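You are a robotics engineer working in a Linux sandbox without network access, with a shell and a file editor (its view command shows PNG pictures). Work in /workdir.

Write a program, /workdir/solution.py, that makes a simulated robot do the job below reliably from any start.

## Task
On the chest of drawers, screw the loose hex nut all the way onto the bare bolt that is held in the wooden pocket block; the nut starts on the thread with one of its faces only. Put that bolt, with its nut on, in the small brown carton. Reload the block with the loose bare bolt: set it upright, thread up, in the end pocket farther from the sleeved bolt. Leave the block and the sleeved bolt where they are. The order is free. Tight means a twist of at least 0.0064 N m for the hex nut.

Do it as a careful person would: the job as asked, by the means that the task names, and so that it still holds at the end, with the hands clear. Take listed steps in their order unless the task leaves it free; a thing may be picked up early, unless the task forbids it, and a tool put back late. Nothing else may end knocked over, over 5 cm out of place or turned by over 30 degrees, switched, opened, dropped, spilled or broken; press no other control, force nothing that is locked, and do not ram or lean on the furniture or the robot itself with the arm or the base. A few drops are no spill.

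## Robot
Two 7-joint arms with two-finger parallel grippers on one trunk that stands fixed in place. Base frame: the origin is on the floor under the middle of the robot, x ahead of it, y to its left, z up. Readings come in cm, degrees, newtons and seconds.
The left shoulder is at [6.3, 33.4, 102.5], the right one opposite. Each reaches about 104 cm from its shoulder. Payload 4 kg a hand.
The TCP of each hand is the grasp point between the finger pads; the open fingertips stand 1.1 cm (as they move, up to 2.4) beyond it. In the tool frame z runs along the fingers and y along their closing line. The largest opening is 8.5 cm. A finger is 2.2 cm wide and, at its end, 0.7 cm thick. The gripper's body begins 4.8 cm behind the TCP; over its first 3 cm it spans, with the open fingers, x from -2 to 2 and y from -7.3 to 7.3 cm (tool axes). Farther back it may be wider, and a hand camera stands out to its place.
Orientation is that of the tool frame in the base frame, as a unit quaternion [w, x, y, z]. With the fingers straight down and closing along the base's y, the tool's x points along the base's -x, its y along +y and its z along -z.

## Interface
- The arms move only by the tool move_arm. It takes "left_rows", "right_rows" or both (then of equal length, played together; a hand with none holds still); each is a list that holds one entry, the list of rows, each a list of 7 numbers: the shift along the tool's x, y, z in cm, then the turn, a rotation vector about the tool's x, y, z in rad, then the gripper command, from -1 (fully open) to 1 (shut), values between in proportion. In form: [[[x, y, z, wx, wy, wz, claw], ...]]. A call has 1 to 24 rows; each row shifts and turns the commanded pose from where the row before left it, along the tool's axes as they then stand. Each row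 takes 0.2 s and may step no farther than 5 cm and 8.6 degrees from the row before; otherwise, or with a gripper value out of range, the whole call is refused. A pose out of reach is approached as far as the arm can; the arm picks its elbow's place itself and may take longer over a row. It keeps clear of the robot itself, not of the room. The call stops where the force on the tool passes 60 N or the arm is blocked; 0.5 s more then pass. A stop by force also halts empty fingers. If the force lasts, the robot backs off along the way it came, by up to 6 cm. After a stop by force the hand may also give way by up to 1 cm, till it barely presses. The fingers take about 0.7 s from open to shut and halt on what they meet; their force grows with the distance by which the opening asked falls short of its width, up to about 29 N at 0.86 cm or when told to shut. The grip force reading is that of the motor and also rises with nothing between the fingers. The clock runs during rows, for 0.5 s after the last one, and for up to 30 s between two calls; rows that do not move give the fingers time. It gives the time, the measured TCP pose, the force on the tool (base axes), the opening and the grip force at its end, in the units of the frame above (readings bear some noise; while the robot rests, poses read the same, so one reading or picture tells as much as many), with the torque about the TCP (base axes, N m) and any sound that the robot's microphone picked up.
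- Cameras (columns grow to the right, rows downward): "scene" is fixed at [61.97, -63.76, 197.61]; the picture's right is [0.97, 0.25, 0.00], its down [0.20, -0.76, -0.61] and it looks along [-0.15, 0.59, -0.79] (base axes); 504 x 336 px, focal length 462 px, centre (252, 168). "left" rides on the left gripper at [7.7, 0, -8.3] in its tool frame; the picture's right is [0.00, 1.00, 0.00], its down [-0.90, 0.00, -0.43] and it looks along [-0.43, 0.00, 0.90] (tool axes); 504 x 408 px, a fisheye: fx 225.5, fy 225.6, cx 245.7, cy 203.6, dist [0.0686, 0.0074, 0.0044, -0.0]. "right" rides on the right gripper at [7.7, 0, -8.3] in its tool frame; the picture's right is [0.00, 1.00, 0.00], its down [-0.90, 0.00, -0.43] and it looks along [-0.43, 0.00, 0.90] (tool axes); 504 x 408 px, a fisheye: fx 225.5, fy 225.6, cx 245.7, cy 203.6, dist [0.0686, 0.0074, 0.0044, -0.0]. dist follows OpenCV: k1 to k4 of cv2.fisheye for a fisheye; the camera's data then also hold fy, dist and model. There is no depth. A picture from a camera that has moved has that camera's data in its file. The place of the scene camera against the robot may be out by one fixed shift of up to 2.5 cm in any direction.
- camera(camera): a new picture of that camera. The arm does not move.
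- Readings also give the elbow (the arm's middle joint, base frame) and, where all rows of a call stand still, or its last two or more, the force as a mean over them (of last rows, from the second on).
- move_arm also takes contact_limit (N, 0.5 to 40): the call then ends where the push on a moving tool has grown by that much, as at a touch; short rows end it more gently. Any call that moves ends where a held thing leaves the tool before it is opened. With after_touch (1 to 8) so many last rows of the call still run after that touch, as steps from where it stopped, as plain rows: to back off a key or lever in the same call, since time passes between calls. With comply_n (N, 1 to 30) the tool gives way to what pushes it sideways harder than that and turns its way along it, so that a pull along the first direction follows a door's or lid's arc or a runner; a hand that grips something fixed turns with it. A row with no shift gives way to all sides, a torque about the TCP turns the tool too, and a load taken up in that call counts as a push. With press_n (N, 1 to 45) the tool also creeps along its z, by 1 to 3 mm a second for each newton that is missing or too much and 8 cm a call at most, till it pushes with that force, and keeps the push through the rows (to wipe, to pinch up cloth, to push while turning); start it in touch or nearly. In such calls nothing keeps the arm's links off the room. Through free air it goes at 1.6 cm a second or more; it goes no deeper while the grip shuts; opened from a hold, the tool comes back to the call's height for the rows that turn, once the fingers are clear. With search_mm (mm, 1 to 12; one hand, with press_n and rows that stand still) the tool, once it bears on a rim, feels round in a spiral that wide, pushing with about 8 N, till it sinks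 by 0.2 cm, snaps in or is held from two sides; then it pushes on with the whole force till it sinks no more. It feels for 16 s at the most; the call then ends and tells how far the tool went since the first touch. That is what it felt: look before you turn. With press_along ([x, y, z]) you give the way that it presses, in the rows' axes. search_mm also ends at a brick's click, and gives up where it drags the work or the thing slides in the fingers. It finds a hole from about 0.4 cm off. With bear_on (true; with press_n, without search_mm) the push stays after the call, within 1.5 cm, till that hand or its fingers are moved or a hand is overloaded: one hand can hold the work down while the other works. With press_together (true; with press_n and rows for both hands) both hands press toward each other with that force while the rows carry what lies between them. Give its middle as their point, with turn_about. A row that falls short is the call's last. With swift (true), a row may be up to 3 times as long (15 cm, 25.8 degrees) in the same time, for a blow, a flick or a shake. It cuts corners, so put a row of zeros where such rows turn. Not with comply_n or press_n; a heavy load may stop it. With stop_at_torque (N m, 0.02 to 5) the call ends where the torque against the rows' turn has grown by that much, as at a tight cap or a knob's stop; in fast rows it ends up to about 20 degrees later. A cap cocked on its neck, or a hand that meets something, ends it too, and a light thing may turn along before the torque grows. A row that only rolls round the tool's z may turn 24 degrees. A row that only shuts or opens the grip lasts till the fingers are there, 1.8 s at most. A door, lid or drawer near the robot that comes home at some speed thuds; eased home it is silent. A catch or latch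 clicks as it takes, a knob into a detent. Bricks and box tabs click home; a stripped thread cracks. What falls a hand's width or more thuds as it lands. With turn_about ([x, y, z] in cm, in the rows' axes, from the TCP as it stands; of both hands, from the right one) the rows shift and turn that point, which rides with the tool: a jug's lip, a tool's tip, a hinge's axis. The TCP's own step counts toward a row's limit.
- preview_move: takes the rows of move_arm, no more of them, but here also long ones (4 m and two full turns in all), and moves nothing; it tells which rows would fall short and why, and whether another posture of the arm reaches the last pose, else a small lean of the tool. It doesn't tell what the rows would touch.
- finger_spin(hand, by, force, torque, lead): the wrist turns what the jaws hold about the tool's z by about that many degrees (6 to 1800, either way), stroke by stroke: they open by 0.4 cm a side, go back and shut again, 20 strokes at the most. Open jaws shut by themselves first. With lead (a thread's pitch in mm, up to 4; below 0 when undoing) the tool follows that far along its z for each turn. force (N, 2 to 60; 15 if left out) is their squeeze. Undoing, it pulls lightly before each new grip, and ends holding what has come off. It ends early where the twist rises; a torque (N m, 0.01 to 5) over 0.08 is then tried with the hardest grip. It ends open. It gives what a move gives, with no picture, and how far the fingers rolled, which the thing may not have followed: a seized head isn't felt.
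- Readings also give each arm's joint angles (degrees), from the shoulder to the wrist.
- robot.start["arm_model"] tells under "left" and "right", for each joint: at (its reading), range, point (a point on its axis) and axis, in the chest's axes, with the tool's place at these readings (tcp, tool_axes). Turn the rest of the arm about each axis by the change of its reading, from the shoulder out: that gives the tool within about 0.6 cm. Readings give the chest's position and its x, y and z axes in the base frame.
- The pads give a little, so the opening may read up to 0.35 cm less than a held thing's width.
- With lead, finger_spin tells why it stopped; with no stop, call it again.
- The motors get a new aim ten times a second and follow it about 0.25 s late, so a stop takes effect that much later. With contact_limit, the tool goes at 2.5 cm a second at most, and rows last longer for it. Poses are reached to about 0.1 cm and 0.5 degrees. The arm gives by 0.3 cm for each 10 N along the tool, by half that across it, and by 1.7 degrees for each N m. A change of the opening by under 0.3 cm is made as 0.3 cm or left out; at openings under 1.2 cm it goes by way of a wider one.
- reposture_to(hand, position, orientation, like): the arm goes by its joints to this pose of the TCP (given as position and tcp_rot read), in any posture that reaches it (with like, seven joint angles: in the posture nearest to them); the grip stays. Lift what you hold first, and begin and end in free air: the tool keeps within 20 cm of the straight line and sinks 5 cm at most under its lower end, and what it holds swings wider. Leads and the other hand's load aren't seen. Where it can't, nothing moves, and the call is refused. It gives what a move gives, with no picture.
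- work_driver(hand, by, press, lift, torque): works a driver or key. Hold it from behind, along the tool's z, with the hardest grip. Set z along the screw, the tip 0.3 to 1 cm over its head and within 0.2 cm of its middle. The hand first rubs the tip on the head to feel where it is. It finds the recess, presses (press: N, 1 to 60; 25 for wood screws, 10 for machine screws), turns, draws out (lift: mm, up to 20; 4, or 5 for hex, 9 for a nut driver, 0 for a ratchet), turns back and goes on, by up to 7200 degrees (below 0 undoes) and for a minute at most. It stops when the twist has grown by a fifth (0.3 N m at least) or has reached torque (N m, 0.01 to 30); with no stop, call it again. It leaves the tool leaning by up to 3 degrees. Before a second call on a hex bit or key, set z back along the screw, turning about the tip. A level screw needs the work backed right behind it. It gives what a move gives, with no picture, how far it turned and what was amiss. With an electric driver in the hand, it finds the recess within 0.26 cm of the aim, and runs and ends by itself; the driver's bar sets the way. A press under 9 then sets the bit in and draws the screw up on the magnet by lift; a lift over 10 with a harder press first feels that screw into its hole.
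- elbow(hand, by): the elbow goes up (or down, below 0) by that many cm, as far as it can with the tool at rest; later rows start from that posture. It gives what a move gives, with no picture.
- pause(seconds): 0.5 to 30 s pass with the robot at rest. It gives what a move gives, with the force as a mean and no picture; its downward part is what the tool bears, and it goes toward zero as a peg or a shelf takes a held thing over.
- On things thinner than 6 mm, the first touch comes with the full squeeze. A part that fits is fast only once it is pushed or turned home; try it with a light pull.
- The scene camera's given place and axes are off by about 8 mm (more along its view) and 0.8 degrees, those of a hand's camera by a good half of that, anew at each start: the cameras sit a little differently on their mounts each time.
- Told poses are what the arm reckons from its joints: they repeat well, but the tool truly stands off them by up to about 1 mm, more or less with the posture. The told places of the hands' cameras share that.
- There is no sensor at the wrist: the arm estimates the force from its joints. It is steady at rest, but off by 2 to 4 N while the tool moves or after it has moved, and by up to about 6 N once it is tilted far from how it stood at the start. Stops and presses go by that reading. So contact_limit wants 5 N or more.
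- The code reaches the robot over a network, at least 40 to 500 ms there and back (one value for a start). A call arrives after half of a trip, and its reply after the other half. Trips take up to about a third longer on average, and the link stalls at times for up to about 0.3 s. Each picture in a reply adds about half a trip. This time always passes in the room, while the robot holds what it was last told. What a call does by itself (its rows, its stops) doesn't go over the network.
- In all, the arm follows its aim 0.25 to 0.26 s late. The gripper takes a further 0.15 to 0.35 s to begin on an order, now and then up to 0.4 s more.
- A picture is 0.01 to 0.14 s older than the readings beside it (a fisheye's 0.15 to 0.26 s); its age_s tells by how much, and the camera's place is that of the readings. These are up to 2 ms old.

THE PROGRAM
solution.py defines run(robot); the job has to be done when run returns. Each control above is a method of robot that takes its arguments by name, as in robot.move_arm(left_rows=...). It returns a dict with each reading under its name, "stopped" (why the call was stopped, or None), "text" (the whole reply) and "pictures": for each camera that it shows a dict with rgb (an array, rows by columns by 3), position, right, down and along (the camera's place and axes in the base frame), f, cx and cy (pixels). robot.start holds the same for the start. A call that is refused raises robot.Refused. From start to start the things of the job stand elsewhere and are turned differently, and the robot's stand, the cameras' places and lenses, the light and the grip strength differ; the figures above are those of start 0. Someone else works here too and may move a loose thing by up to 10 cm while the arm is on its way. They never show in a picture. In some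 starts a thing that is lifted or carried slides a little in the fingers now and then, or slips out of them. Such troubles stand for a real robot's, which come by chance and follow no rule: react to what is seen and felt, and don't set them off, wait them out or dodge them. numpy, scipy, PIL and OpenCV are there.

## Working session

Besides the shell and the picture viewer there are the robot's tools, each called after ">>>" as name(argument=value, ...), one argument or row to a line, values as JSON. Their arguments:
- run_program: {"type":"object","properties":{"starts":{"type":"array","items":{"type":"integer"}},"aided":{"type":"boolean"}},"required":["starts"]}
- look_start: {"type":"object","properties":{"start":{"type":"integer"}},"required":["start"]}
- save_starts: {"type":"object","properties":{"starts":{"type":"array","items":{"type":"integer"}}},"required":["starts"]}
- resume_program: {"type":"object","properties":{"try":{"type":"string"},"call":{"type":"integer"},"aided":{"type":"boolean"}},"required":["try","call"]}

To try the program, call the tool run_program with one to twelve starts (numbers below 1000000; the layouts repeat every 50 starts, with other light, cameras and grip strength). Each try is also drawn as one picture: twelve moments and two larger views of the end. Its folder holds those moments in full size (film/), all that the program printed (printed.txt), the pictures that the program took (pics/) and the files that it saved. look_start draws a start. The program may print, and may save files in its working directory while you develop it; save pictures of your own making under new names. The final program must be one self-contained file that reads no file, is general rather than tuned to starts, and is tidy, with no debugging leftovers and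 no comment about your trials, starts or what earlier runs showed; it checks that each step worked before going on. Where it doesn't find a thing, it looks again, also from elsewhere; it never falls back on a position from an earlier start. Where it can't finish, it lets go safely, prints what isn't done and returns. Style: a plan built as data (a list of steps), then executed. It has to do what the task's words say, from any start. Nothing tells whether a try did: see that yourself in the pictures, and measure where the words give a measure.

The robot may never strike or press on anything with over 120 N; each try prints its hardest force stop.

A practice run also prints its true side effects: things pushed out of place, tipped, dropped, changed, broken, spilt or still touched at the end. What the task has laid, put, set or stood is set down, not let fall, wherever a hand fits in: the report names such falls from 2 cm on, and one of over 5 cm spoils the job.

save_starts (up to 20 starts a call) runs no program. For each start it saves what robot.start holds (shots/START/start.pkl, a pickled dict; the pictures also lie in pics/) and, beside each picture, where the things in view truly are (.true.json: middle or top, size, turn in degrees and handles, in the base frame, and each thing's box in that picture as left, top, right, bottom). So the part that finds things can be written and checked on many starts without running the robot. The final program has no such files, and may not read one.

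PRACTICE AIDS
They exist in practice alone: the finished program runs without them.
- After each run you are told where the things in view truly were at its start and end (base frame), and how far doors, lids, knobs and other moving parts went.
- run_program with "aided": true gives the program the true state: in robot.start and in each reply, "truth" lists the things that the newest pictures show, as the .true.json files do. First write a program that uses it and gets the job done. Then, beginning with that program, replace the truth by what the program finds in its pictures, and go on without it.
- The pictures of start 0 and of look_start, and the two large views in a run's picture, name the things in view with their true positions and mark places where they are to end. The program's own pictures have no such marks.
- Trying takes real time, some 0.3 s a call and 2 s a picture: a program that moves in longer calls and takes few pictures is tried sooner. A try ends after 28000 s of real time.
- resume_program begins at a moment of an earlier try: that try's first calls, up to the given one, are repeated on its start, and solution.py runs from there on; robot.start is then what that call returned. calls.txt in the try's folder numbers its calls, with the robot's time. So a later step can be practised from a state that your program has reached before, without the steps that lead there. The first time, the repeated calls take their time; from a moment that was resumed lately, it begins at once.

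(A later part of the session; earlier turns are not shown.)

```bash
cd /workdir && ls && wc -l src/*.py && cat src/job.py
```

```text
__pycache__
aid1.py
aid2.py
aid3.py
build.py
cam.py
dev.py
inj.py
keep
lib.py
lib2.py
mk.py
offs.pkl
pics
recs.py
runs
sh.py
shots
show1.py
solution.py
src
start0
summ.py
summ2.py
t1.py
t10.py
t11.py
t12.py
t2.py
t3.py
t4.py
t5.py
t6.py
t7.py
t8.py
t9.py
t_ik.py
tail.py
tail_i.py
tail_r.py
tile.py
trueoff.pkl
v
  274 src/bench.py
  166 src/block.py
    4 src/head.py
  325 src/job.py
  201 src/motion.py
   46 src/nut.py
   97 src/things.py
  164 src/view.py
 1277 total
from src.bench import *

NUT = Kind("nut", find_nuts, NUT_FLATS, 60, 30)
LOOSE_BOLT = Kind("loose bolt", partial(find_lying_bolts, nutted=False), 2 * SHANK_RADIUS, 360, 50)
NUTTED_BOLT = Kind("bolt with its nut", partial(find_lying_bolts, nutted=True), 2 * SHANK_RADIUS, 180, 25)

# Where the things sit in the tool frame when they are held.
NUT_HOLD = np.array([-0.72, 0.0, 2.3])
NUT_REGRIP = np.array([0.0, 0.0, 1.4])
SHANK_HOLD = np.array([0.0, 0.0, 1.6])
FOOT_HOLD = np.array([1.57, 0.0, 4.8])

STROKE = 120.0
SURVEYS = [Pose(np.array([40.0, -20.0, 118.0]), 25, 40), Pose(np.array([44.0, -12.0, 118.0]), 35, 35),
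           Pose(np.array([44.0, -26.0, 120.0]), 45, 40), Pose(np.array([40.0, -12.0, 122.0]), 0, 45)]


class Job(Bench):
    """The steps of the job. The right hand screws and reloads, the left one serves the carton."""

    def __init__(self, robot):
        super().__init__(robot)
        self.bare = self.thread_top = self.nut_grip = self.carton_rolls = self.end_pocket = None

    def survey(self):
        self.park(self.left)
        for lookout in SURVEYS:
            self.right.reposture(lookout, READY_JOINTS)
            found = read_block(self.right.look())
            if found:
                self.block, self.bare, sleeved = found
                self.standing = {self.bare, sleeved}
                return
        raise Trouble("the block with its two bolts is nowhere to be seen")

    def measure_block(self):
        self.calibrate(self.right)
        for lookout in (LOOKOUTS[0], (-5, 1), (5, 1), (0, -3)):
            view = self.look_at(self.right, self.spot(*lookout))
            block = find_block(view)
            if block is not None and apart(block, self.block) < 2.5:
                self.block = np.r_[block[:3], self.block[3] + wrap(block[3] - self.block[3], 180)]
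                self.carton = next(iter(self.cartons(view)), None)
                return
        raise Trouble("the block does not show from above")

    def pick_nut(self):
        self.block[2] += self.pick(self.right, NUT)

    def aim_nut(self, behind):
        """Sees the held nut and the bolt's end in one picture. Gives the pose that has the nut on that end."""
        hand, top = self.right, self.pocket(self.bare) + BOLT_RISE * UP
        view = hand.look()
        nut, hole = fit_disc(view, hand.at(NUT_HOLD), NUT_HOLE / 2, 0.8, LIGHT_INSIDE)
        end, pink = fit_disc(view, top - 0.4 * UP, SHANK_RADIUS, 1.0, PINK_INSIDE)
        if pink < 0.55:
            raise Trouble("the bolt's thread does not show")
        self.thread_top = np.r_[end[:2], top[2]]
        return behind.but(point=self.thread_top + NUT_HEIGHT / 2 * UP, hold=hand.to_tool(nut) if hole > 0.6 else NUT_HOLD)

    def stroke(self, start, force):
        """Turns the gripped nut clockwise about the bolt while pressing it down."""
        poses = [start] * 2 + start.way_to(start.but(heading=start.heading - STROKE), 3.0, 7.5)
        self.right.play(poses, press_n=force, press_along=(start.axes.T @ -UP).tolist())

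    def nut_has_caught(self):
        """Lifts and leans the nut a little: a bolt that it has caught follows and stays hidden under it."""
        hand, upright = self.right, self.right.pose
        down = (BOLT_LENGTH + NUT_HEIGHT / 2) * -UP
        lifted = upright.but(point=upright.point + down + 0.5 * UP, hold=upright.hold + upright.axes.T @ down)
        hand.go(lifted, lifted.but(tilt=upright.tilt + 9))
        view, nut = hand.look(), hand.at(upright.hold)
        _, pink = fit_disc(view, nut + toward(upright.heading) - 0.8 * UP, SHANK_RADIUS, 0.7, PINK_INSIDE)
        caught = pink < 0.55 and view.colour(nut + ring(0.15))[:, LIGHT].mean() < 0.45
        hand.go(lifted, within=0.08)
        hand.go(upright if caught else upright.shifted(1.5 * UP), within=0.08)
        return caught

    def turn_nut_over(self):
        """Lays the nut on the block, takes it from the side and lets it down past its tipping point."""
        hand, place, heading = self.right, self.spot(-POCKET_PITCH, -2.0), self.across + 20
        self.set_down(hand, self.approach(place, heading, NUT.tilt)[-1])
        self.pinch(hand, self.approach(place + 0.6 * toward(heading), heading, 68)[-1])
        hand.expect(NUT)
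        self.set_down(hand, Pose(place + 0.3 * UP, heading, 57, 180, PAD_CORNER * [-1, 1, 1]))

    def start_nut(self):
        hand, top = self.right, self.pocket(self.bare) + BOLT_RISE * UP
        heading = hand.facing(top) + 50
        behind = Pose(top + 0.8 * UP - 2.5 * toward(heading), heading, NUT.tilt, hold=NUT_HOLD)
        self.travel(hand, behind.shifted(UP))
        for nudge in [0 * UP, *ring(0.12, 3)]:
            hand.go(behind.shifted(UP), behind, within=0.1)
            hand.expect(NUT)
            on_top = self.aim_nut(behind).shifted(nudge)
            hand.go(on_top.shifted(0.7 * UP), within=0.04)
            if not hand.feel(on_top.shifted(-0.6 * UP)):
                hand.go(on_top.shifted(UP))
                continue
            on_top = on_top.but(point=np.r_[on_top.point[:2], hand.at(on_top.hold)[2]])
            self.stroke(on_top, 8)
            hand.expect(NUT)
            if self.nut_has_caught():
                self.nut_grip = on_top.shifted(-nudge).but(hold=NUT_REGRIP)
                hand.let_go()
                return
        self.turn_nut_over()
        raise Lost("the nut does not catch with that face, and has been turned over")

    def turn_nut(self, descent, force):
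        hand, grip = self.right, self.nut_grip.shifted(-descent * UP)
        hand.go(grip.but(heading=hand.pose.heading), grip, within=0.1)
        hand.grip(0)
        hand.expect(NUT)
        self.stroke(grip, force)
        hand.let_go()

    def nut_descent(self):
        """How far the nut has gone down the thread, felt with the shut fingertips."""
        hand = self.right
        touch = self.nut_grip.shifted(NUT_HEIGHT / 2 * UP).but(hold=np.r_[PAD_CORNER[:2], fingertip(0)])
        hand.go(self.nut_grip, touch.shifted(UP))
        hand.grip(0)
        hand.go(touch.shifted(0.2 * UP), within=0.06)
        touched = hand.feel(touch.shifted(-1.2 * UP), step=0.07)
        descent = touch.point[2] - hand.at(touch.hold)[2]
        hand.go(touch.shifted(UP))
        hand.let_go()
        if not touched:
            raise Trouble("the fingertips did not meet the nut")
        return descent

    def screw_nut(self):
        """Turns the nut until it sinks no further; from then on it turns the bolt along, against the pocket."""
        a_stroke = THREAD_PITCH * STROKE / 360
        for descent in np.arange(0, 0.45, a_stroke):
            self.turn_nut(descent, 8)
        descent = self.nut_descent()
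        for _ in range(4):
            for _ in range(3):
                self.turn_nut(descent, 14)
            before, descent = descent, self.nut_descent()
            if descent - before < 1.6 * a_stroke and descent > 2 * THREAD_PITCH:
                return
        raise Trouble("the nut does not come to its seat")

    def find_carton(self):
        self.calibrate(self.left)
        self.carton = self.seek(self.left, "carton", self.cartons, self.carton)

    def bolt_in_carton(self):
        view = self.look_at(self.left, self.lookout_for(self.carton))
        return metal_in_carton(view, fit_carton(view, self.carton)[0]) > 0.6

    def draw_bolt(self):
        hand, shank = self.left, self.thread_top - 2.8 * UP
        grasps = [Pose(shank, hand.facing(shank) + turn, 57, hold=SHANK_HOLD) for turn in (20, 25, 30, 35, 0, -25)]
        before, grasp = self.choose(hand, [[grasp.shifted(-4 * grasp.axes[:, 2]), grasp] for grasp in grasps])
        self.travel(hand, before, within=0.15)
        hand.go(grasp, step=1.0, within=0.1)
        hand.take()
        hand.go(grasp.shifted(2 * UP), step=0.5)
        hand.go(self.raised(grasp))
        hand.expect(NUTTED_BOLT)

    def take_bolt(self):
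        """Takes the bolt from its pocket, or from wherever it has slipped to."""
        self.left.let_go()
        self.standing.discard(self.bare)
        pocket = self.pocket(self.bare)
        if standing_bolts(self.look_at(self.left, pocket), self.block)[self.bare] > 0.6:
            self.draw_bolt()
            self.carton_rolls = [180, -180]
        elif not self.bolt_in_carton():
            self.pick(self.left, NUTTED_BOLT)
            self.carton_rolls = [0]

    def lower_into_carton(self):
        hand, straight = self.left, heading_of(self.carton)
        heading = straight + wrap(self.carton[3] - straight, 90)
        place = np.r_[self.carton[:2], self.table + 2.2] - 0.3 * toward(heading)
        lows = [Pose(place, heading, NUTTED_BOLT.tilt, roll, SHANK_HOLD)
                for roll in sorted(self.carton_rolls, key=lambda roll: abs(roll - hand.pose.roll))]
        high, low = self.choose(hand, [[low.shifted(11 * UP), low] for low in lows], 1.8)
        self.travel(hand, high if high.roll else high.shifted(-7 * toward(heading)))
        hand.expect(NUTTED_BOLT)
        if not any(apart(seen, self.carton) < 1.2 and abs(wrap(seen[3] - self.carton[3], 180)) < 8
                   for seen in self.cartons(hand.look())):
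            self.carton = self.seek(hand, "carton", self.cartons)
            raise Trouble("the carton is no longer where it was")
        hand.go(high, low.shifted(5 * UP), within=0.15)
        hand.feel(low, step=0.2)
        if hand.pose.point[2] > low.point[2] + 0.6:
            raise Trouble("the hand does not get into the carton")
        hand.let_go(1.8)
        hand.go(low.shifted(5 * UP), step=0.7)

    def lay_bolt(self):
        if self.left.holds(NUTTED_BOLT):
            self.lower_into_carton()
        if not self.bolt_in_carton():
            raise Lost("the bolt does not show in the carton")

    def measure_pocket(self):
        hand, pocket = self.right, self.pocket(0)
        self.travel(hand, self.approach(pocket, self.across, LOOK_TILT)[0], within=0.15)
        self.end_pocket, plain = fit_pocket(hand.look(), pocket, self.block[3])
        if plain < 0.35:
            raise Trouble("the end pocket does not show empty")

    def pick_loose_bolt(self):
        self.pick(self.right, LOOSE_BOLT)

    def foot_in_hand(self):
        """Where the bolt's foot is in the tool frame, seen while it stands on the block beside the pocket."""
        hand, forward = self.right, toward(self.across)
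        view, foot = hand.look(), np.r_[hand.at(FOOT_HOLD)[:2], self.end_pocket[2]]
        slip = fit_foot(view, foot) - foot - (fit_pocket(view, self.end_pocket, self.block[3])[0] - self.end_pocket)
        if abs(slip @ forward) < 0.3:
            slip -= 0.7 * (slip @ forward) * forward  # the camera judges depth poorly from here
        return hand.to_tool(foot + slip)

    def poke(self, over):
        """Lowers the held bolt from where it is. Tells whether its foot has gone into the pocket."""
        hand = self.right
        hand.feel(hand.pose.shifted((over.point[2] - POCKET_DEPTH - 0.3 - hand.at(over.hold)[2]) * UP))
        return over.point[2] - hand.at(over.hold)[2] > POCKET_DEPTH * 2 / 3

    def lean_in(self, over, way):
        """Dips the edge of the foot into the pocket, slides it into a corner and rights the bolt there."""
        hand, edge = self.right, over.hold + over.axes.T @ (FOOT_RADIUS * way)
        dipped = over.but(hold=edge, lean=25 * np.cross(UP, way)).shifted(0.3 * way - 0.15 * UP)
        hand.go(over.shifted(0.4 * UP))
        hand.go(dipped.shifted(0.45 * UP), within=0.05)
        if hand.feel(dipped) or hand.at(edge)[2] > over.point[2] - 0.04:
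            return False
        cornered = dipped.shifted(0.65 * way)
        hand.play(dipped.way_to(cornered, 0.1, 5.0))
        hand.play(cornered.way_to(cornered.but(lean=over.lean).shifted(0.08 * way), 0.1, 3.0))
        return self.poke(over)

    def stand_bolt(self):
        hand, forward = self.right, toward(self.across)
        beside = Pose(self.end_pocket - 1.6 * toward(self.block[3]), self.across, 92 - LOOSE_BOLT.tilt, hold=FOOT_HOLD)
        rolls = sorted([180, -180], key=lambda roll: abs(roll - hand.pose.roll))
        above, = self.choose(hand, [[beside.but(roll=roll).shifted(2 * UP)] for roll in rolls], LOOSE_BOLT.width)
        self.travel(hand, above, within=0.1)
        hand.expect(LOOSE_BOLT)
        if hand.feel(above.shifted(-3.2 * UP)):
            over = above.but(point=self.end_pocket, hold=self.foot_in_hand())
            hand.go(hand.pose.shifted(0.4 * UP))
            hand.go(over.shifted(0.4 * UP), within=0.04)
            entries = [(over.shifted(nudge * forward), toward(self.across + turn))
                       for nudge, turn in ((0, -45), (0, 45), (0.3, -45), (-0.3, 45))]
            if self.poke(over) or any(self.lean_in(*entry) for entry in entries):
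                hand.let_go()
                hand.go(hand.pose.shifted(-4 * hand.axes[:, 2]))
                return
        self.put_back()
        raise Lost("the bolt's foot does not go into the pocket")

    def check_bolt(self):
        top = self.end_pocket + BOLT_RISE * UP
        for shift in (0, 4):
            view = self.look_at(self.right, top + shift * toward(self.across))
            end, pink = fit_disc(view, top - 0.4 * UP, SHANK_RADIUS, 1.0, PINK_INSIDE)
            if pink > 0.55 and apart(end, top) < 0.6:
                return
        raise Lost("the bolt does not stand upright in the pocket")


@dataclass(frozen=True)
class Step:
    """`back` is how many steps the plan goes back when the thing in work gets lost in this one."""
    goal: str
    action: Callable
    back: int = 0


PLAN = [
    Step("find the block and its bolts", Job.survey),
    Step("measure the block from above", Job.measure_block),
    Step("pick up the nut", Job.pick_nut),
    Step("start the nut on the bare bolt", Job.start_nut, back=1),
    Step("screw the nut home", Job.screw_nut, back=2),
    Step("find the carton", Job.find_carton),
    Step("take the bolt with its nut", Job.take_bolt),
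    Step("lay the bolt in the carton", Job.lay_bolt, back=1),
    Step("measure the empty end pocket", Job.measure_pocket),
    Step("pick up the loose bolt", Job.pick_loose_bolt),
    Step("stand the loose bolt in the end pocket", Job.stand_bolt, back=1),
    Step("check that it stands upright", Job.check_bolt, back=2),
    Step("clear the hands", Job.clear_hands),
]
BACK_OFF = Step("back off", Job.back_off)
GIVE_UP = [Step("put back what is held", Job.put_back), PLAN[-1]]
SETBACKS_A_STEP = 5


def run(robot):
    job, index, setbacks = Job(robot), 0, Counter()

    def attempt(step):
        """Carries out a step. Gives what went wrong, or None."""
        try:
            step.action(job)
        except (Trouble, robot.Refused) as trouble:
            print(f"Could not {step.goal}: {trouble}.")
            return trouble
        return None

    while index < len(PLAN) and setbacks[index] < SETBACKS_A_STEP:
        trouble = attempt(PLAN[index])
        if trouble is None:
            index += 1
        else:
            setbacks[index] += 1
            attempt(BACK_OFF)
            index -= PLAN[index].back if isinstance(trouble, Lost) else 0
    if index == len(PLAN):
        print("The job is done.")
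        return
    for step in GIVE_UP:
        attempt(step)
    print("Not done:", "; ".join(step.goal for step in PLAN[index:-1] or PLAN[-1:]))
```

```bash
cd /workdir && cat src/head.py src/motion.py src/bench.py
```

```text
"""Screws the loose nut onto the block's bare bolt, lays that bolt in the carton and reloads the block.

Lengths are in cm and angles in degrees. A thing's pose is (x, y, z, yaw) in the base frame.
"""
from collections import Counter
from contextlib import suppress
from dataclasses import dataclass, field, replace
from functools import partial
from typing import Callable

import cv2
import numpy as np
from scipy.spatial.transform import Rotation

UP = np.array([0.0, 0.0, 1.0])
MAX_GAP = 8.5
POSES_A_CALL = 22


def spin(axis, degrees):
    """Rotation matrix about a unit axis."""
    return cv2.Rodrigues(np.asarray(axis, float) * np.radians(degrees))[0]


def turn_of(matrix):
    """Rotation vector of a rotation matrix."""
    return Rotation.from_matrix(matrix).as_rotvec()


def toward(heading):
    """Level unit vector of a heading in degrees."""
    return np.array([np.cos(np.radians(heading)), np.sin(np.radians(heading)), 0.0])


def heading_of(vector):
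    return float(np.degrees(np.arctan2(vector[1], vector[0])))


def apart(first, second):
    """Level distance between two places."""
    return float(np.hypot(*(first[:2] - second[:2])))


def wrap(degrees, period=360.0):
    return (degrees + period / 2) % period - period / 2


@dataclass(frozen=True)
class Pose:
    """The tool's point `hold` stands at `point`; the fingers lean by `tilt` toward `heading`.

    With no roll the hand's camera is on the upper side, with half a turn of roll on the lower.
    """
    point: np.ndarray
    heading: float
    tilt: float
    roll: float = 0.0
    hold: np.ndarray = field(default_factory=lambda: np.zeros(3))
    lean: np.ndarray = field(default_factory=lambda: np.zeros(3))

    @property
    def axes(self):
        pointing = spin(UP, self.heading) @ spin([0, 1, 0], -self.tilt) @ np.diag([1.0, -1, -1])
        return spin(self.lean, 1) @ pointing @ spin(UP, self.roll)

    @property
    def tcp(self):
        return self.point - self.axes @ self.hold

    def but(self, **changes):
        return replace(self, **changes)

    def shifted(self, shift):
        return self.but(point=self.point + shift)

    def way_to(self, goal, step, turn):
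        """Even steps up to the goal, turning about the goal's held point."""
        start = np.r_[self.tcp + self.axes @ goal.hold, self.heading, self.tilt, self.roll, self.lean]
        change = np.r_[goal.point, goal.heading, goal.tilt, goal.roll, goal.lean] - start
        angle = np.hypot(abs(change[3]) + abs(change[5]), change[4]) + np.linalg.norm(change[6:])
        length = np.linalg.norm(change[:3]) + np.radians(angle) * np.linalg.norm(goal.hold)
        count = int(np.ceil(max(1, length / step, angle / turn)))
        states = [start + change * (i + 1) / count for i in range(count)]
        return [Pose(s[:3], *s[3:6], goal.hold, s[6:]) for s in states]


class Trouble(Exception):
    """A step did not work out."""


class Lost(Trouble):
    """The thing in work is no longer in the hand or where it was put."""


class Cramped(Trouble):
    """No approach is both clear and in reach."""


class Arm:
    def __init__(self, robot, side):
        self.robot, self.side = robot, side
        self.model = {key: np.array(value) for key, value in robot.start["arm_model"][side].items()}
        self.chest = np.array(robot.start["chest position"]), np.array(robot.start["chest axes"]).T
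        self.read(robot.start)
        self.opening = min(self.gap, MAX_GAP)
        self.pose = None

    def read(self, reply):
        self.reply = reply
        self.tcp = np.array(reply[self.side + "_position"])
        self.axes = Rotation.from_quat(np.roll(reply[self.side + "_tcp_rot"], -1)).as_matrix()
        self.force = np.array(reply[self.side + "_force"])
        self.gap = reply[self.side + "_finger_gap"]
        self.joints = np.array(reply[self.side + "_joint angles"])

    def at(self, tool_point):
        return self.tcp + self.axes @ tool_point

    def to_tool(self, point):
        return self.axes.T @ (point - self.tcp)

    def kinematics(self, joints):
        """Tool place, tool axes and Jacobian at these joint angles."""
        shift, turn = self.chest
        axes, points = [], []
        for axis, point, angle in zip(self.model["axis"], self.model["point"], joints - self.model["at"]):
            axes.append(turn @ axis)
            points.append(turn @ point + shift)
            turn = turn @ spin(axis, angle)
            shift = points[-1] - turn @ point
        tcp = turn @ self.model["tcp"] + shift
        jacobian = np.vstack([np.cross(axes, tcp - np.array(points)).T, np.transpose(axes)])
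        return tcp, turn @ self.model["tool_axes"].T, jacobian

    def room(self, route):
        """The least margin in degrees that any joint keeps to its limits along a route."""
        joints, pose, least = self.joints, self.pose, np.inf
        low, high = self.model["range"].T
        for goal in route:
            for pose in pose.way_to(goal, 5.0, 15.0):
                goal_tcp, goal_axes = pose.tcp, pose.axes
                for _ in range(3):
                    tcp, axes, jacobian = self.kinematics(joints)
                    error = np.r_[goal_tcp - tcp, turn_of(goal_axes @ axes.T)]
                    joints = joints + np.degrees(np.linalg.pinv(jacobian) @ error)
                least = min(least, (joints - low).min(), (high - joints).min())
                if least < 0 or np.linalg.norm(error[:3]) > 0.5:
                    return -1.0
        return least

    def rows(self, poses):
        """The steps from where the tool stands through the poses."""
        tcp, axes = self.tcp, self.axes
        for pose in poses:
            step = np.r_[axes.T @ (pose.tcp - tcp), turn_of(axes.T @ pose.axes)]
            parts = int(np.ceil(max(np.linalg.norm(step[:3]) / 4.9, np.linalg.norm(step[3:]) / 0.149, 1)))
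            yield from [[*(step / parts).tolist(), 1 - 2 * self.opening / MAX_GAP]] * parts
            tcp, axes = pose.tcp, pose.axes

    def miss(self, pose):
        """How far the tool stands from a pose, a tenth of a radian counting as a centimetre."""
        return np.linalg.norm(np.r_[self.at(pose.hold) - pose.point, 10 * turn_of(self.axes.T @ pose.axes)])

    def play(self, poses, **options):
        """Moves through the poses. Tells whether the tool was stopped by a touch on the way."""
        for first in range(0, len(poses), POSES_A_CALL):
            part = poses[first:first + POSES_A_CALL]
            self.read(self.robot.move_arm(**{self.side + "_rows": [list(self.rows(part))]}, **options))
            stopped, short = bool(self.reply["stopped"]), self.miss(part[-1]) > 1.5
            if stopped or short:
                nearest = min([self.pose] + part, key=self.miss)
                self.pose = nearest.but(point=self.at(nearest.hold))
                if stopped and "contact_limit" in options:
                    return True
                raise Trouble(f"the {self.side} arm did not get there: {self.reply['stopped'] or 'out of reach'}")
            self.pose = part[-1]
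        return False

    def go(self, *route, step=3.0, within=0.4):
        """Moves through free air and corrects what is left of the error."""
        poses = [self.pose]
        for goal in route:
            poses += poses[-1].way_to(goal, step, 7.5)
        goal, poses = route[-1], poses[1:]
        for _ in range(4):
            self.play(poses + [goal] * (3 if within < 0.2 else 1))
            if np.linalg.norm(self.at(goal.hold) - goal.point) < within:
                break
            poses = [goal]

    def feel(self, goal, step=0.1):
        """Creeps toward the goal. Tells whether it touched something on the way."""
        return self.play(self.pose.way_to(goal, step, 2.0), contact_limit=6.0)

    def grip(self, opening):
        self.opening = opening
        row = [0.0] * 6 + [1 - 2 * opening / MAX_GAP]
        self.read(self.robot.move_arm(**{self.side + "_rows": [[row]]}))
        return self.gap

    def reposture(self, pose, like):
        orientation = np.roll(Rotation.from_matrix(pose.axes).as_quat(), 1)
        self.read(self.robot.reposture_to(hand=self.side, position=pose.tcp.tolist(),
                                          orientation=orientation.tolist(), like=like))
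        self.pose = pose
from src.things import *

AJAR, SAFE_HEIGHT, LOOK_TILT = 2.6, 14.0, 30.0
PAD_CORNER = np.array([-1.1, 0.0, fingertip(1.3)])
READY_JOINTS = [20, 0, 0, 90, 0, 60, 0]
REST = {"left": Pose(np.array([36.0, 28.0, 118.0]), -25, 40), "right": Pose(np.array([33.0, -32.0, 118.0]), 30, 40)}
LOOKOUTS = [(0, 4), (-13, -11), (-9, 12), (9, 12), (8, -11), (22, 22), (4, 24), (-12, 24), (22, 2)]


@dataclass(frozen=True)
class Kind:
    """A small thing: how it is found, and how it is pinched where it lies, at headings `period` apart."""
    name: str
    find: Callable
    width: float
    period: float
    tilt: float


def hand_boxes(gap):
    """Boxes round the fingers, the gripper, its camera and the wrist: low and high corners in the tool frame."""
    half, tip = gap / 2, fingertip(gap)
    return np.array([[(-1.1, -half - 1.25, tip - 3.75), (1.1, half + 1.25, tip)],
                     [(-1.4, -half - 3.0, tip - 5.4), (1.4, half + 3.0, tip - 3.5)],
                     [(-2.0, -half - 4.5, -5.0), (2.0, half + 4.5, -3.0)],
                     [(-2.0, -7.3, -8.0), (2.0, 7.3, -5.0)],
                     [(-5.4, -3.75, -13.0), (3.75, 3.75, -8.0)],
                     [(3.75, -2.0, -11.2), (9.6, 2.0, -8.0)],
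                     [(-4.5, -4.5, -30.0), (7.7, 4.5, -13.0)]])


def clearance(pose, gap, points):
    """The distance from the hand to the nearest of the points."""
    local, boxes = ((points - pose.tcp) @ pose.axes)[:, None], hand_boxes(gap)
    return np.linalg.norm(local - local.clip(boxes[:, 0], boxes[:, 1]), axis=-1).min(initial=np.inf)


class Hand(Arm):
    """An arm with its camera and its load."""

    def __init__(self, robot, side):
        super().__init__(robot, side)
        self.shoulder = self.chest[0] + self.chest[1] @ self.model["point"][1]
        self.offset = np.zeros(3)
        self.taken_at = None

    def look(self):
        return View(self.robot.camera(camera=self.side)["pictures"][self.side], self, self.offset)

    def facing(self, place):
        return heading_of(place[:3] - self.shoulder)

    def holds(self, kind):
        return self.opening == 0 and -0.2 < self.gap - kind.width < 0.3

    def expect(self, kind):
        if not self.holds(kind):
            raise Lost(f"the {kind.name} is not in the {self.side} hand")

    def take(self):
        self.grip(0)
        self.taken_at = self.pose

    def let_go(self, opening=AJAR):
        self.grip(opening)
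        self.taken_at = None


class Bench:
    """The two hands, what is known of the things on the chest, and the ways to work among them."""

    def __init__(self, robot):
        self.left, self.right = Hand(robot, "left"), Hand(robot, "right")
        self.block = self.carton = None
        self.standing = set()

    @property
    def table(self):
        return self.block[2] - BLOCK_SIZE[2]

    @property
    def across(self):
        """The heading across the block, away from the robot."""
        straight = heading_of(self.block)
        return straight + wrap(self.block[3] + 90 - straight, 180)

    @property
    def directions(self):
        """Along the block to the robot's left, and across it."""
        return np.array([toward(self.across + 90), toward(self.across)])

    def spot(self, along, across):
        return self.block[:3] + [along, across] @ self.directions

    def pocket(self, index):
        return placed(self.block, POCKET_PLACES)[0, index]

    def off_block(self, place):
        """How far a place lies outside the block's footprint."""
        return np.linalg.norm((np.abs(self.directions @ (place[:3] - self.block[:3])) - BLOCK_SIZE[:2] / 2).clip(0))

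    def ground(self, place):
        return self.table if self.off_block(place) > 0 else self.block[2]

    def obstacles(self):
        parts = [placed(self.block, grid(steps(BLOCK_SIZE[0] / 2, 0.5), steps(BLOCK_SIZE[1] / 2, 1), [0, -1.2]))[0]]
        parts += [self.pocket(index) + ring(0.8, 6, z) for index in self.standing for z in np.linspace(1, BOLT_RISE, 5)]
        if self.carton is not None:
            parts += [placed(self.carton, rectangle(*CARTON_SIZE[:2], 16, -z)[0])[0] for z in range(5)]
        return np.vstack(parts)

    def raised(self, pose):
        return pose.shifted(max(0, self.table + SAFE_HEIGHT - pose.tcp[2]) * UP)

    def route(self, start, goal):
        """The way between two poses: up, across at a safe height, and down. The wrist rolls only over the block."""
        ends = [self.raised(start), self.raised(goal)]
        rolling = [pose.shifted((self.block[:3] - pose.tcp) * [1, 1, 0]) for pose in ends]
        return [ends[0], *(rolling if abs(goal.roll - start.roll) > 45 else []), ends[1], goal]

    def park(self, hand):
        rest = REST[hand.side]
        if hand.pose is not rest:
            if self.block is not None:
                hand.go(*self.route(hand.pose, rest))
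            hand.reposture(rest, READY_JOINTS)

    def travel(self, hand, goal, within=0.4):
        self.park(self.left if hand is self.right else self.right)
        hand.go(*self.route(hand.pose, goal), within=within)

    def choose(self, hand, approaches, gap=AJAR):
        """Of several approaches, each a list of poses, the first with room to spare, or else the least cramped."""
        points = self.obstacles()

        def merit(poses):
            higher = points[points[:, 2] > poses[-1].point[2] + 0.1]
            free = min(clearance(pose, gap, higher) for pose in poses)
            return min(1, free / 0.8, hand.room(self.route(hand.pose, poses[0]) + poses[1:]) / 10)

        best = max(approaches, key=merit, default=None)
        if best is None or merit(best) < 0.2:
            raise Cramped(f"the {hand.side} hand has no room there")
        return best

    def lookout_for(self, place):
        """The nearest place to look from; the hand stays over the block's surroundings."""
        way = self.directions @ (place[:3] - self.block[:3])
        return self.spot(*way.clip(np.min(LOOKOUTS, axis=0), np.max(LOOKOUTS, axis=0)))

    def looking_at(self, hand, place):
        """The pose from which the camera sees a place from above, ahead of the fingers."""
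        heading = hand.facing(place)
        return Pose(np.r_[place[:2], self.table + SAFE_HEIGHT] - 8 * toward(heading), heading, LOOK_TILT)

    def look_at(self, hand, place):
        self.travel(hand, self.looking_at(hand, place))
        return hand.look()

    def calibrate(self, hand):
        """Finds where the hand's camera truly sits from its view of the fingers against the wood."""
        hand.grip(MAX_GAP)
        wide = self.look_at(hand, self.spot(*LOOKOUTS[0]))
        hand.grip(AJAR)
        hand.offset = hand.offset + camera_offset([wide, hand.look()])

    def cartons(self, view):
        return [carton for carton in find_cartons(view, self.table) if self.off_block(carton) > 4]

    def lying(self, kind, view):
        """The things of a kind that lie on the top or on the block, apart from the carton and the standing bolts."""
        return [thing for level in (self.table, self.block[2]) for thing in kind.find(view, level)
                if self.ground(thing) == level and all(apart(thing, self.pocket(index)) > 2 for index in self.standing)
                and (self.carton is None or apart(thing, self.carton) > CARTON_SIZE[1] / 2)]

    def seek(self, hand, name, detect, last_seen=None):
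        """Looks from one place after another until what `detect` finds is confirmed from above."""
        places, visited = [self.spot(*lookout) for lookout in LOOKOUTS], []
        found = detect(hand.look()) if last_seen is None else [last_seen]
        while True:
            places = [place for place in [self.lookout_for(thing) for thing in found] + places
                      if all(apart(place, other) > 2 for other in visited)
                      and hand.room(self.route(hand.pose, self.looking_at(hand, place))) > 0]
            if not places:
                raise Trouble(f"the {name} is nowhere to be seen")
            visited.append(places[0])
            found = detect(self.look_at(hand, places[0]))
            for thing in found:
                if apart(self.lookout_for(thing), places[0]) < 3:
                    return thing

    def approach(self, place, heading, tilt):
        """From a hover with a place in view down to the pads' corners on the ground on both sides of it."""
        grasp = Pose(np.r_[place[:2], self.ground(place)] - 0.3 * toward(heading), heading, tilt, hold=PAD_CORNER)
        return [grasp.shifted(3.2 * UP - 2 * toward(heading)), grasp.shifted(3.2 * UP), grasp]

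    def approaches(self, hand, thing, period, tilts, swing):
        """Approaches to a lying thing within `swing` of the arm's own direction, the straightest first."""
        straight = hand.facing(thing)
        turns = sorted(wrap(thing[3] - straight + np.arange(0, 360, period)), key=abs)
        return [self.approach(thing, straight + turn, tilt) for tilt in tilts for turn in turns if abs(turn) <= swing]

    def pinch(self, hand, grasp):
        """Feels for the ground with the open fingers, shuts them just above it and lifts. Gives the level felt."""
        hand.go(grasp.shifted(3.2 * UP), grasp.shifted(0.9 * UP), step=1.0, within=0.15)
        if not hand.feel(grasp.shifted(-0.9 * UP)):
            raise Trouble("the fingers did not touch the top")
        level = hand.at(grasp.hold)[2]
        grasp = grasp.but(point=np.r_[grasp.point[:2], level + 0.06])
        hand.go(grasp.shifted(0.3 * UP))
        hand.go(grasp, within=0.06)
        hand.take()
        hand.go(self.raised(grasp))
        return level

    def set_down(self, hand, pose):
        self.travel(hand, pose.shifted(2 * UP), within=0.15)
        hand.feel(pose.shifted(-0.3 * UP), step=0.15)
        hand.let_go()
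        hand.go(hand.pose.shifted(3 * UP))

    def pick(self, hand, kind):
        """Finds a lying thing and picks it up. Gives how much higher than expected its ground was."""
        hand.let_go()
        detect = partial(self.lying, kind)
        thing = self.seek(hand, kind.name, detect)
        try:
            hover, _, _ = self.choose(hand, self.approaches(hand, thing, kind.period, [kind.tilt], 65))
        except Cramped:
            self.bring_forward(kind, thing, hand)
            raise
        self.travel(hand, hover, within=0.15)
        seen = [other for other in detect(hand.look()) if apart(other, thing) < 1.0]
        if not seen:
            raise Trouble(f"the {kind.name} is no longer where it was")
        _, _, grasp = self.approach(seen[0], hover.heading + wrap(seen[0][3] - hover.heading, kind.period), kind.tilt)
        level = self.pinch(hand, grasp)
        hand.expect(kind)
        return level - grasp.point[2]

    def bring_forward(self, kind, thing, taker):
        """Has either hand move an awkwardly lying thing before the block and turn it to suit the taker."""
        period, front = min(kind.period, 180), self.spot(-6, -8.5)
        for hand in (self.right, self.left):
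            with suppress(Cramped):
                _, _, grasp = self.choose(hand, self.approaches(hand, thing, period, [0, 20, 40], 180))
                break
        else:
            return
        hand.let_go()
        self.travel(hand, grasp.shifted(3.2 * UP))
        self.pinch(hand, grasp)
        hand.expect(kind)
        suited = taker.facing(front) + 20 + grasp.heading - thing[3]
        headings = sorted(hand.facing(front) + steps(180, 15), key=lambda other: abs(wrap(other - suited, kind.period)))
        self.set_down(hand, self.choose(hand, [self.approach(front, other, grasp.tilt)[1:] for other in headings])[-1])

    def back_off(self):
        """Lets go of what is not carried and lifts the hands to the safe height."""
        for hand in (self.left, self.right):
            if hand.opening == 0 and hand.taken_at is None:
                hand.let_go()
            if self.block is not None and hand.pose is not REST[hand.side]:
                hand.go(self.raised(hand.pose))

    def put_back(self):
        """Sets down what a hand still holds where it took it."""
        for hand in (self.left, self.right):
            if hand.taken_at is not None and hand.gap > 0.5:
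                self.set_down(hand, hand.taken_at)

    def clear_hands(self):
        self.park(self.right)
        self.park(self.left)
```

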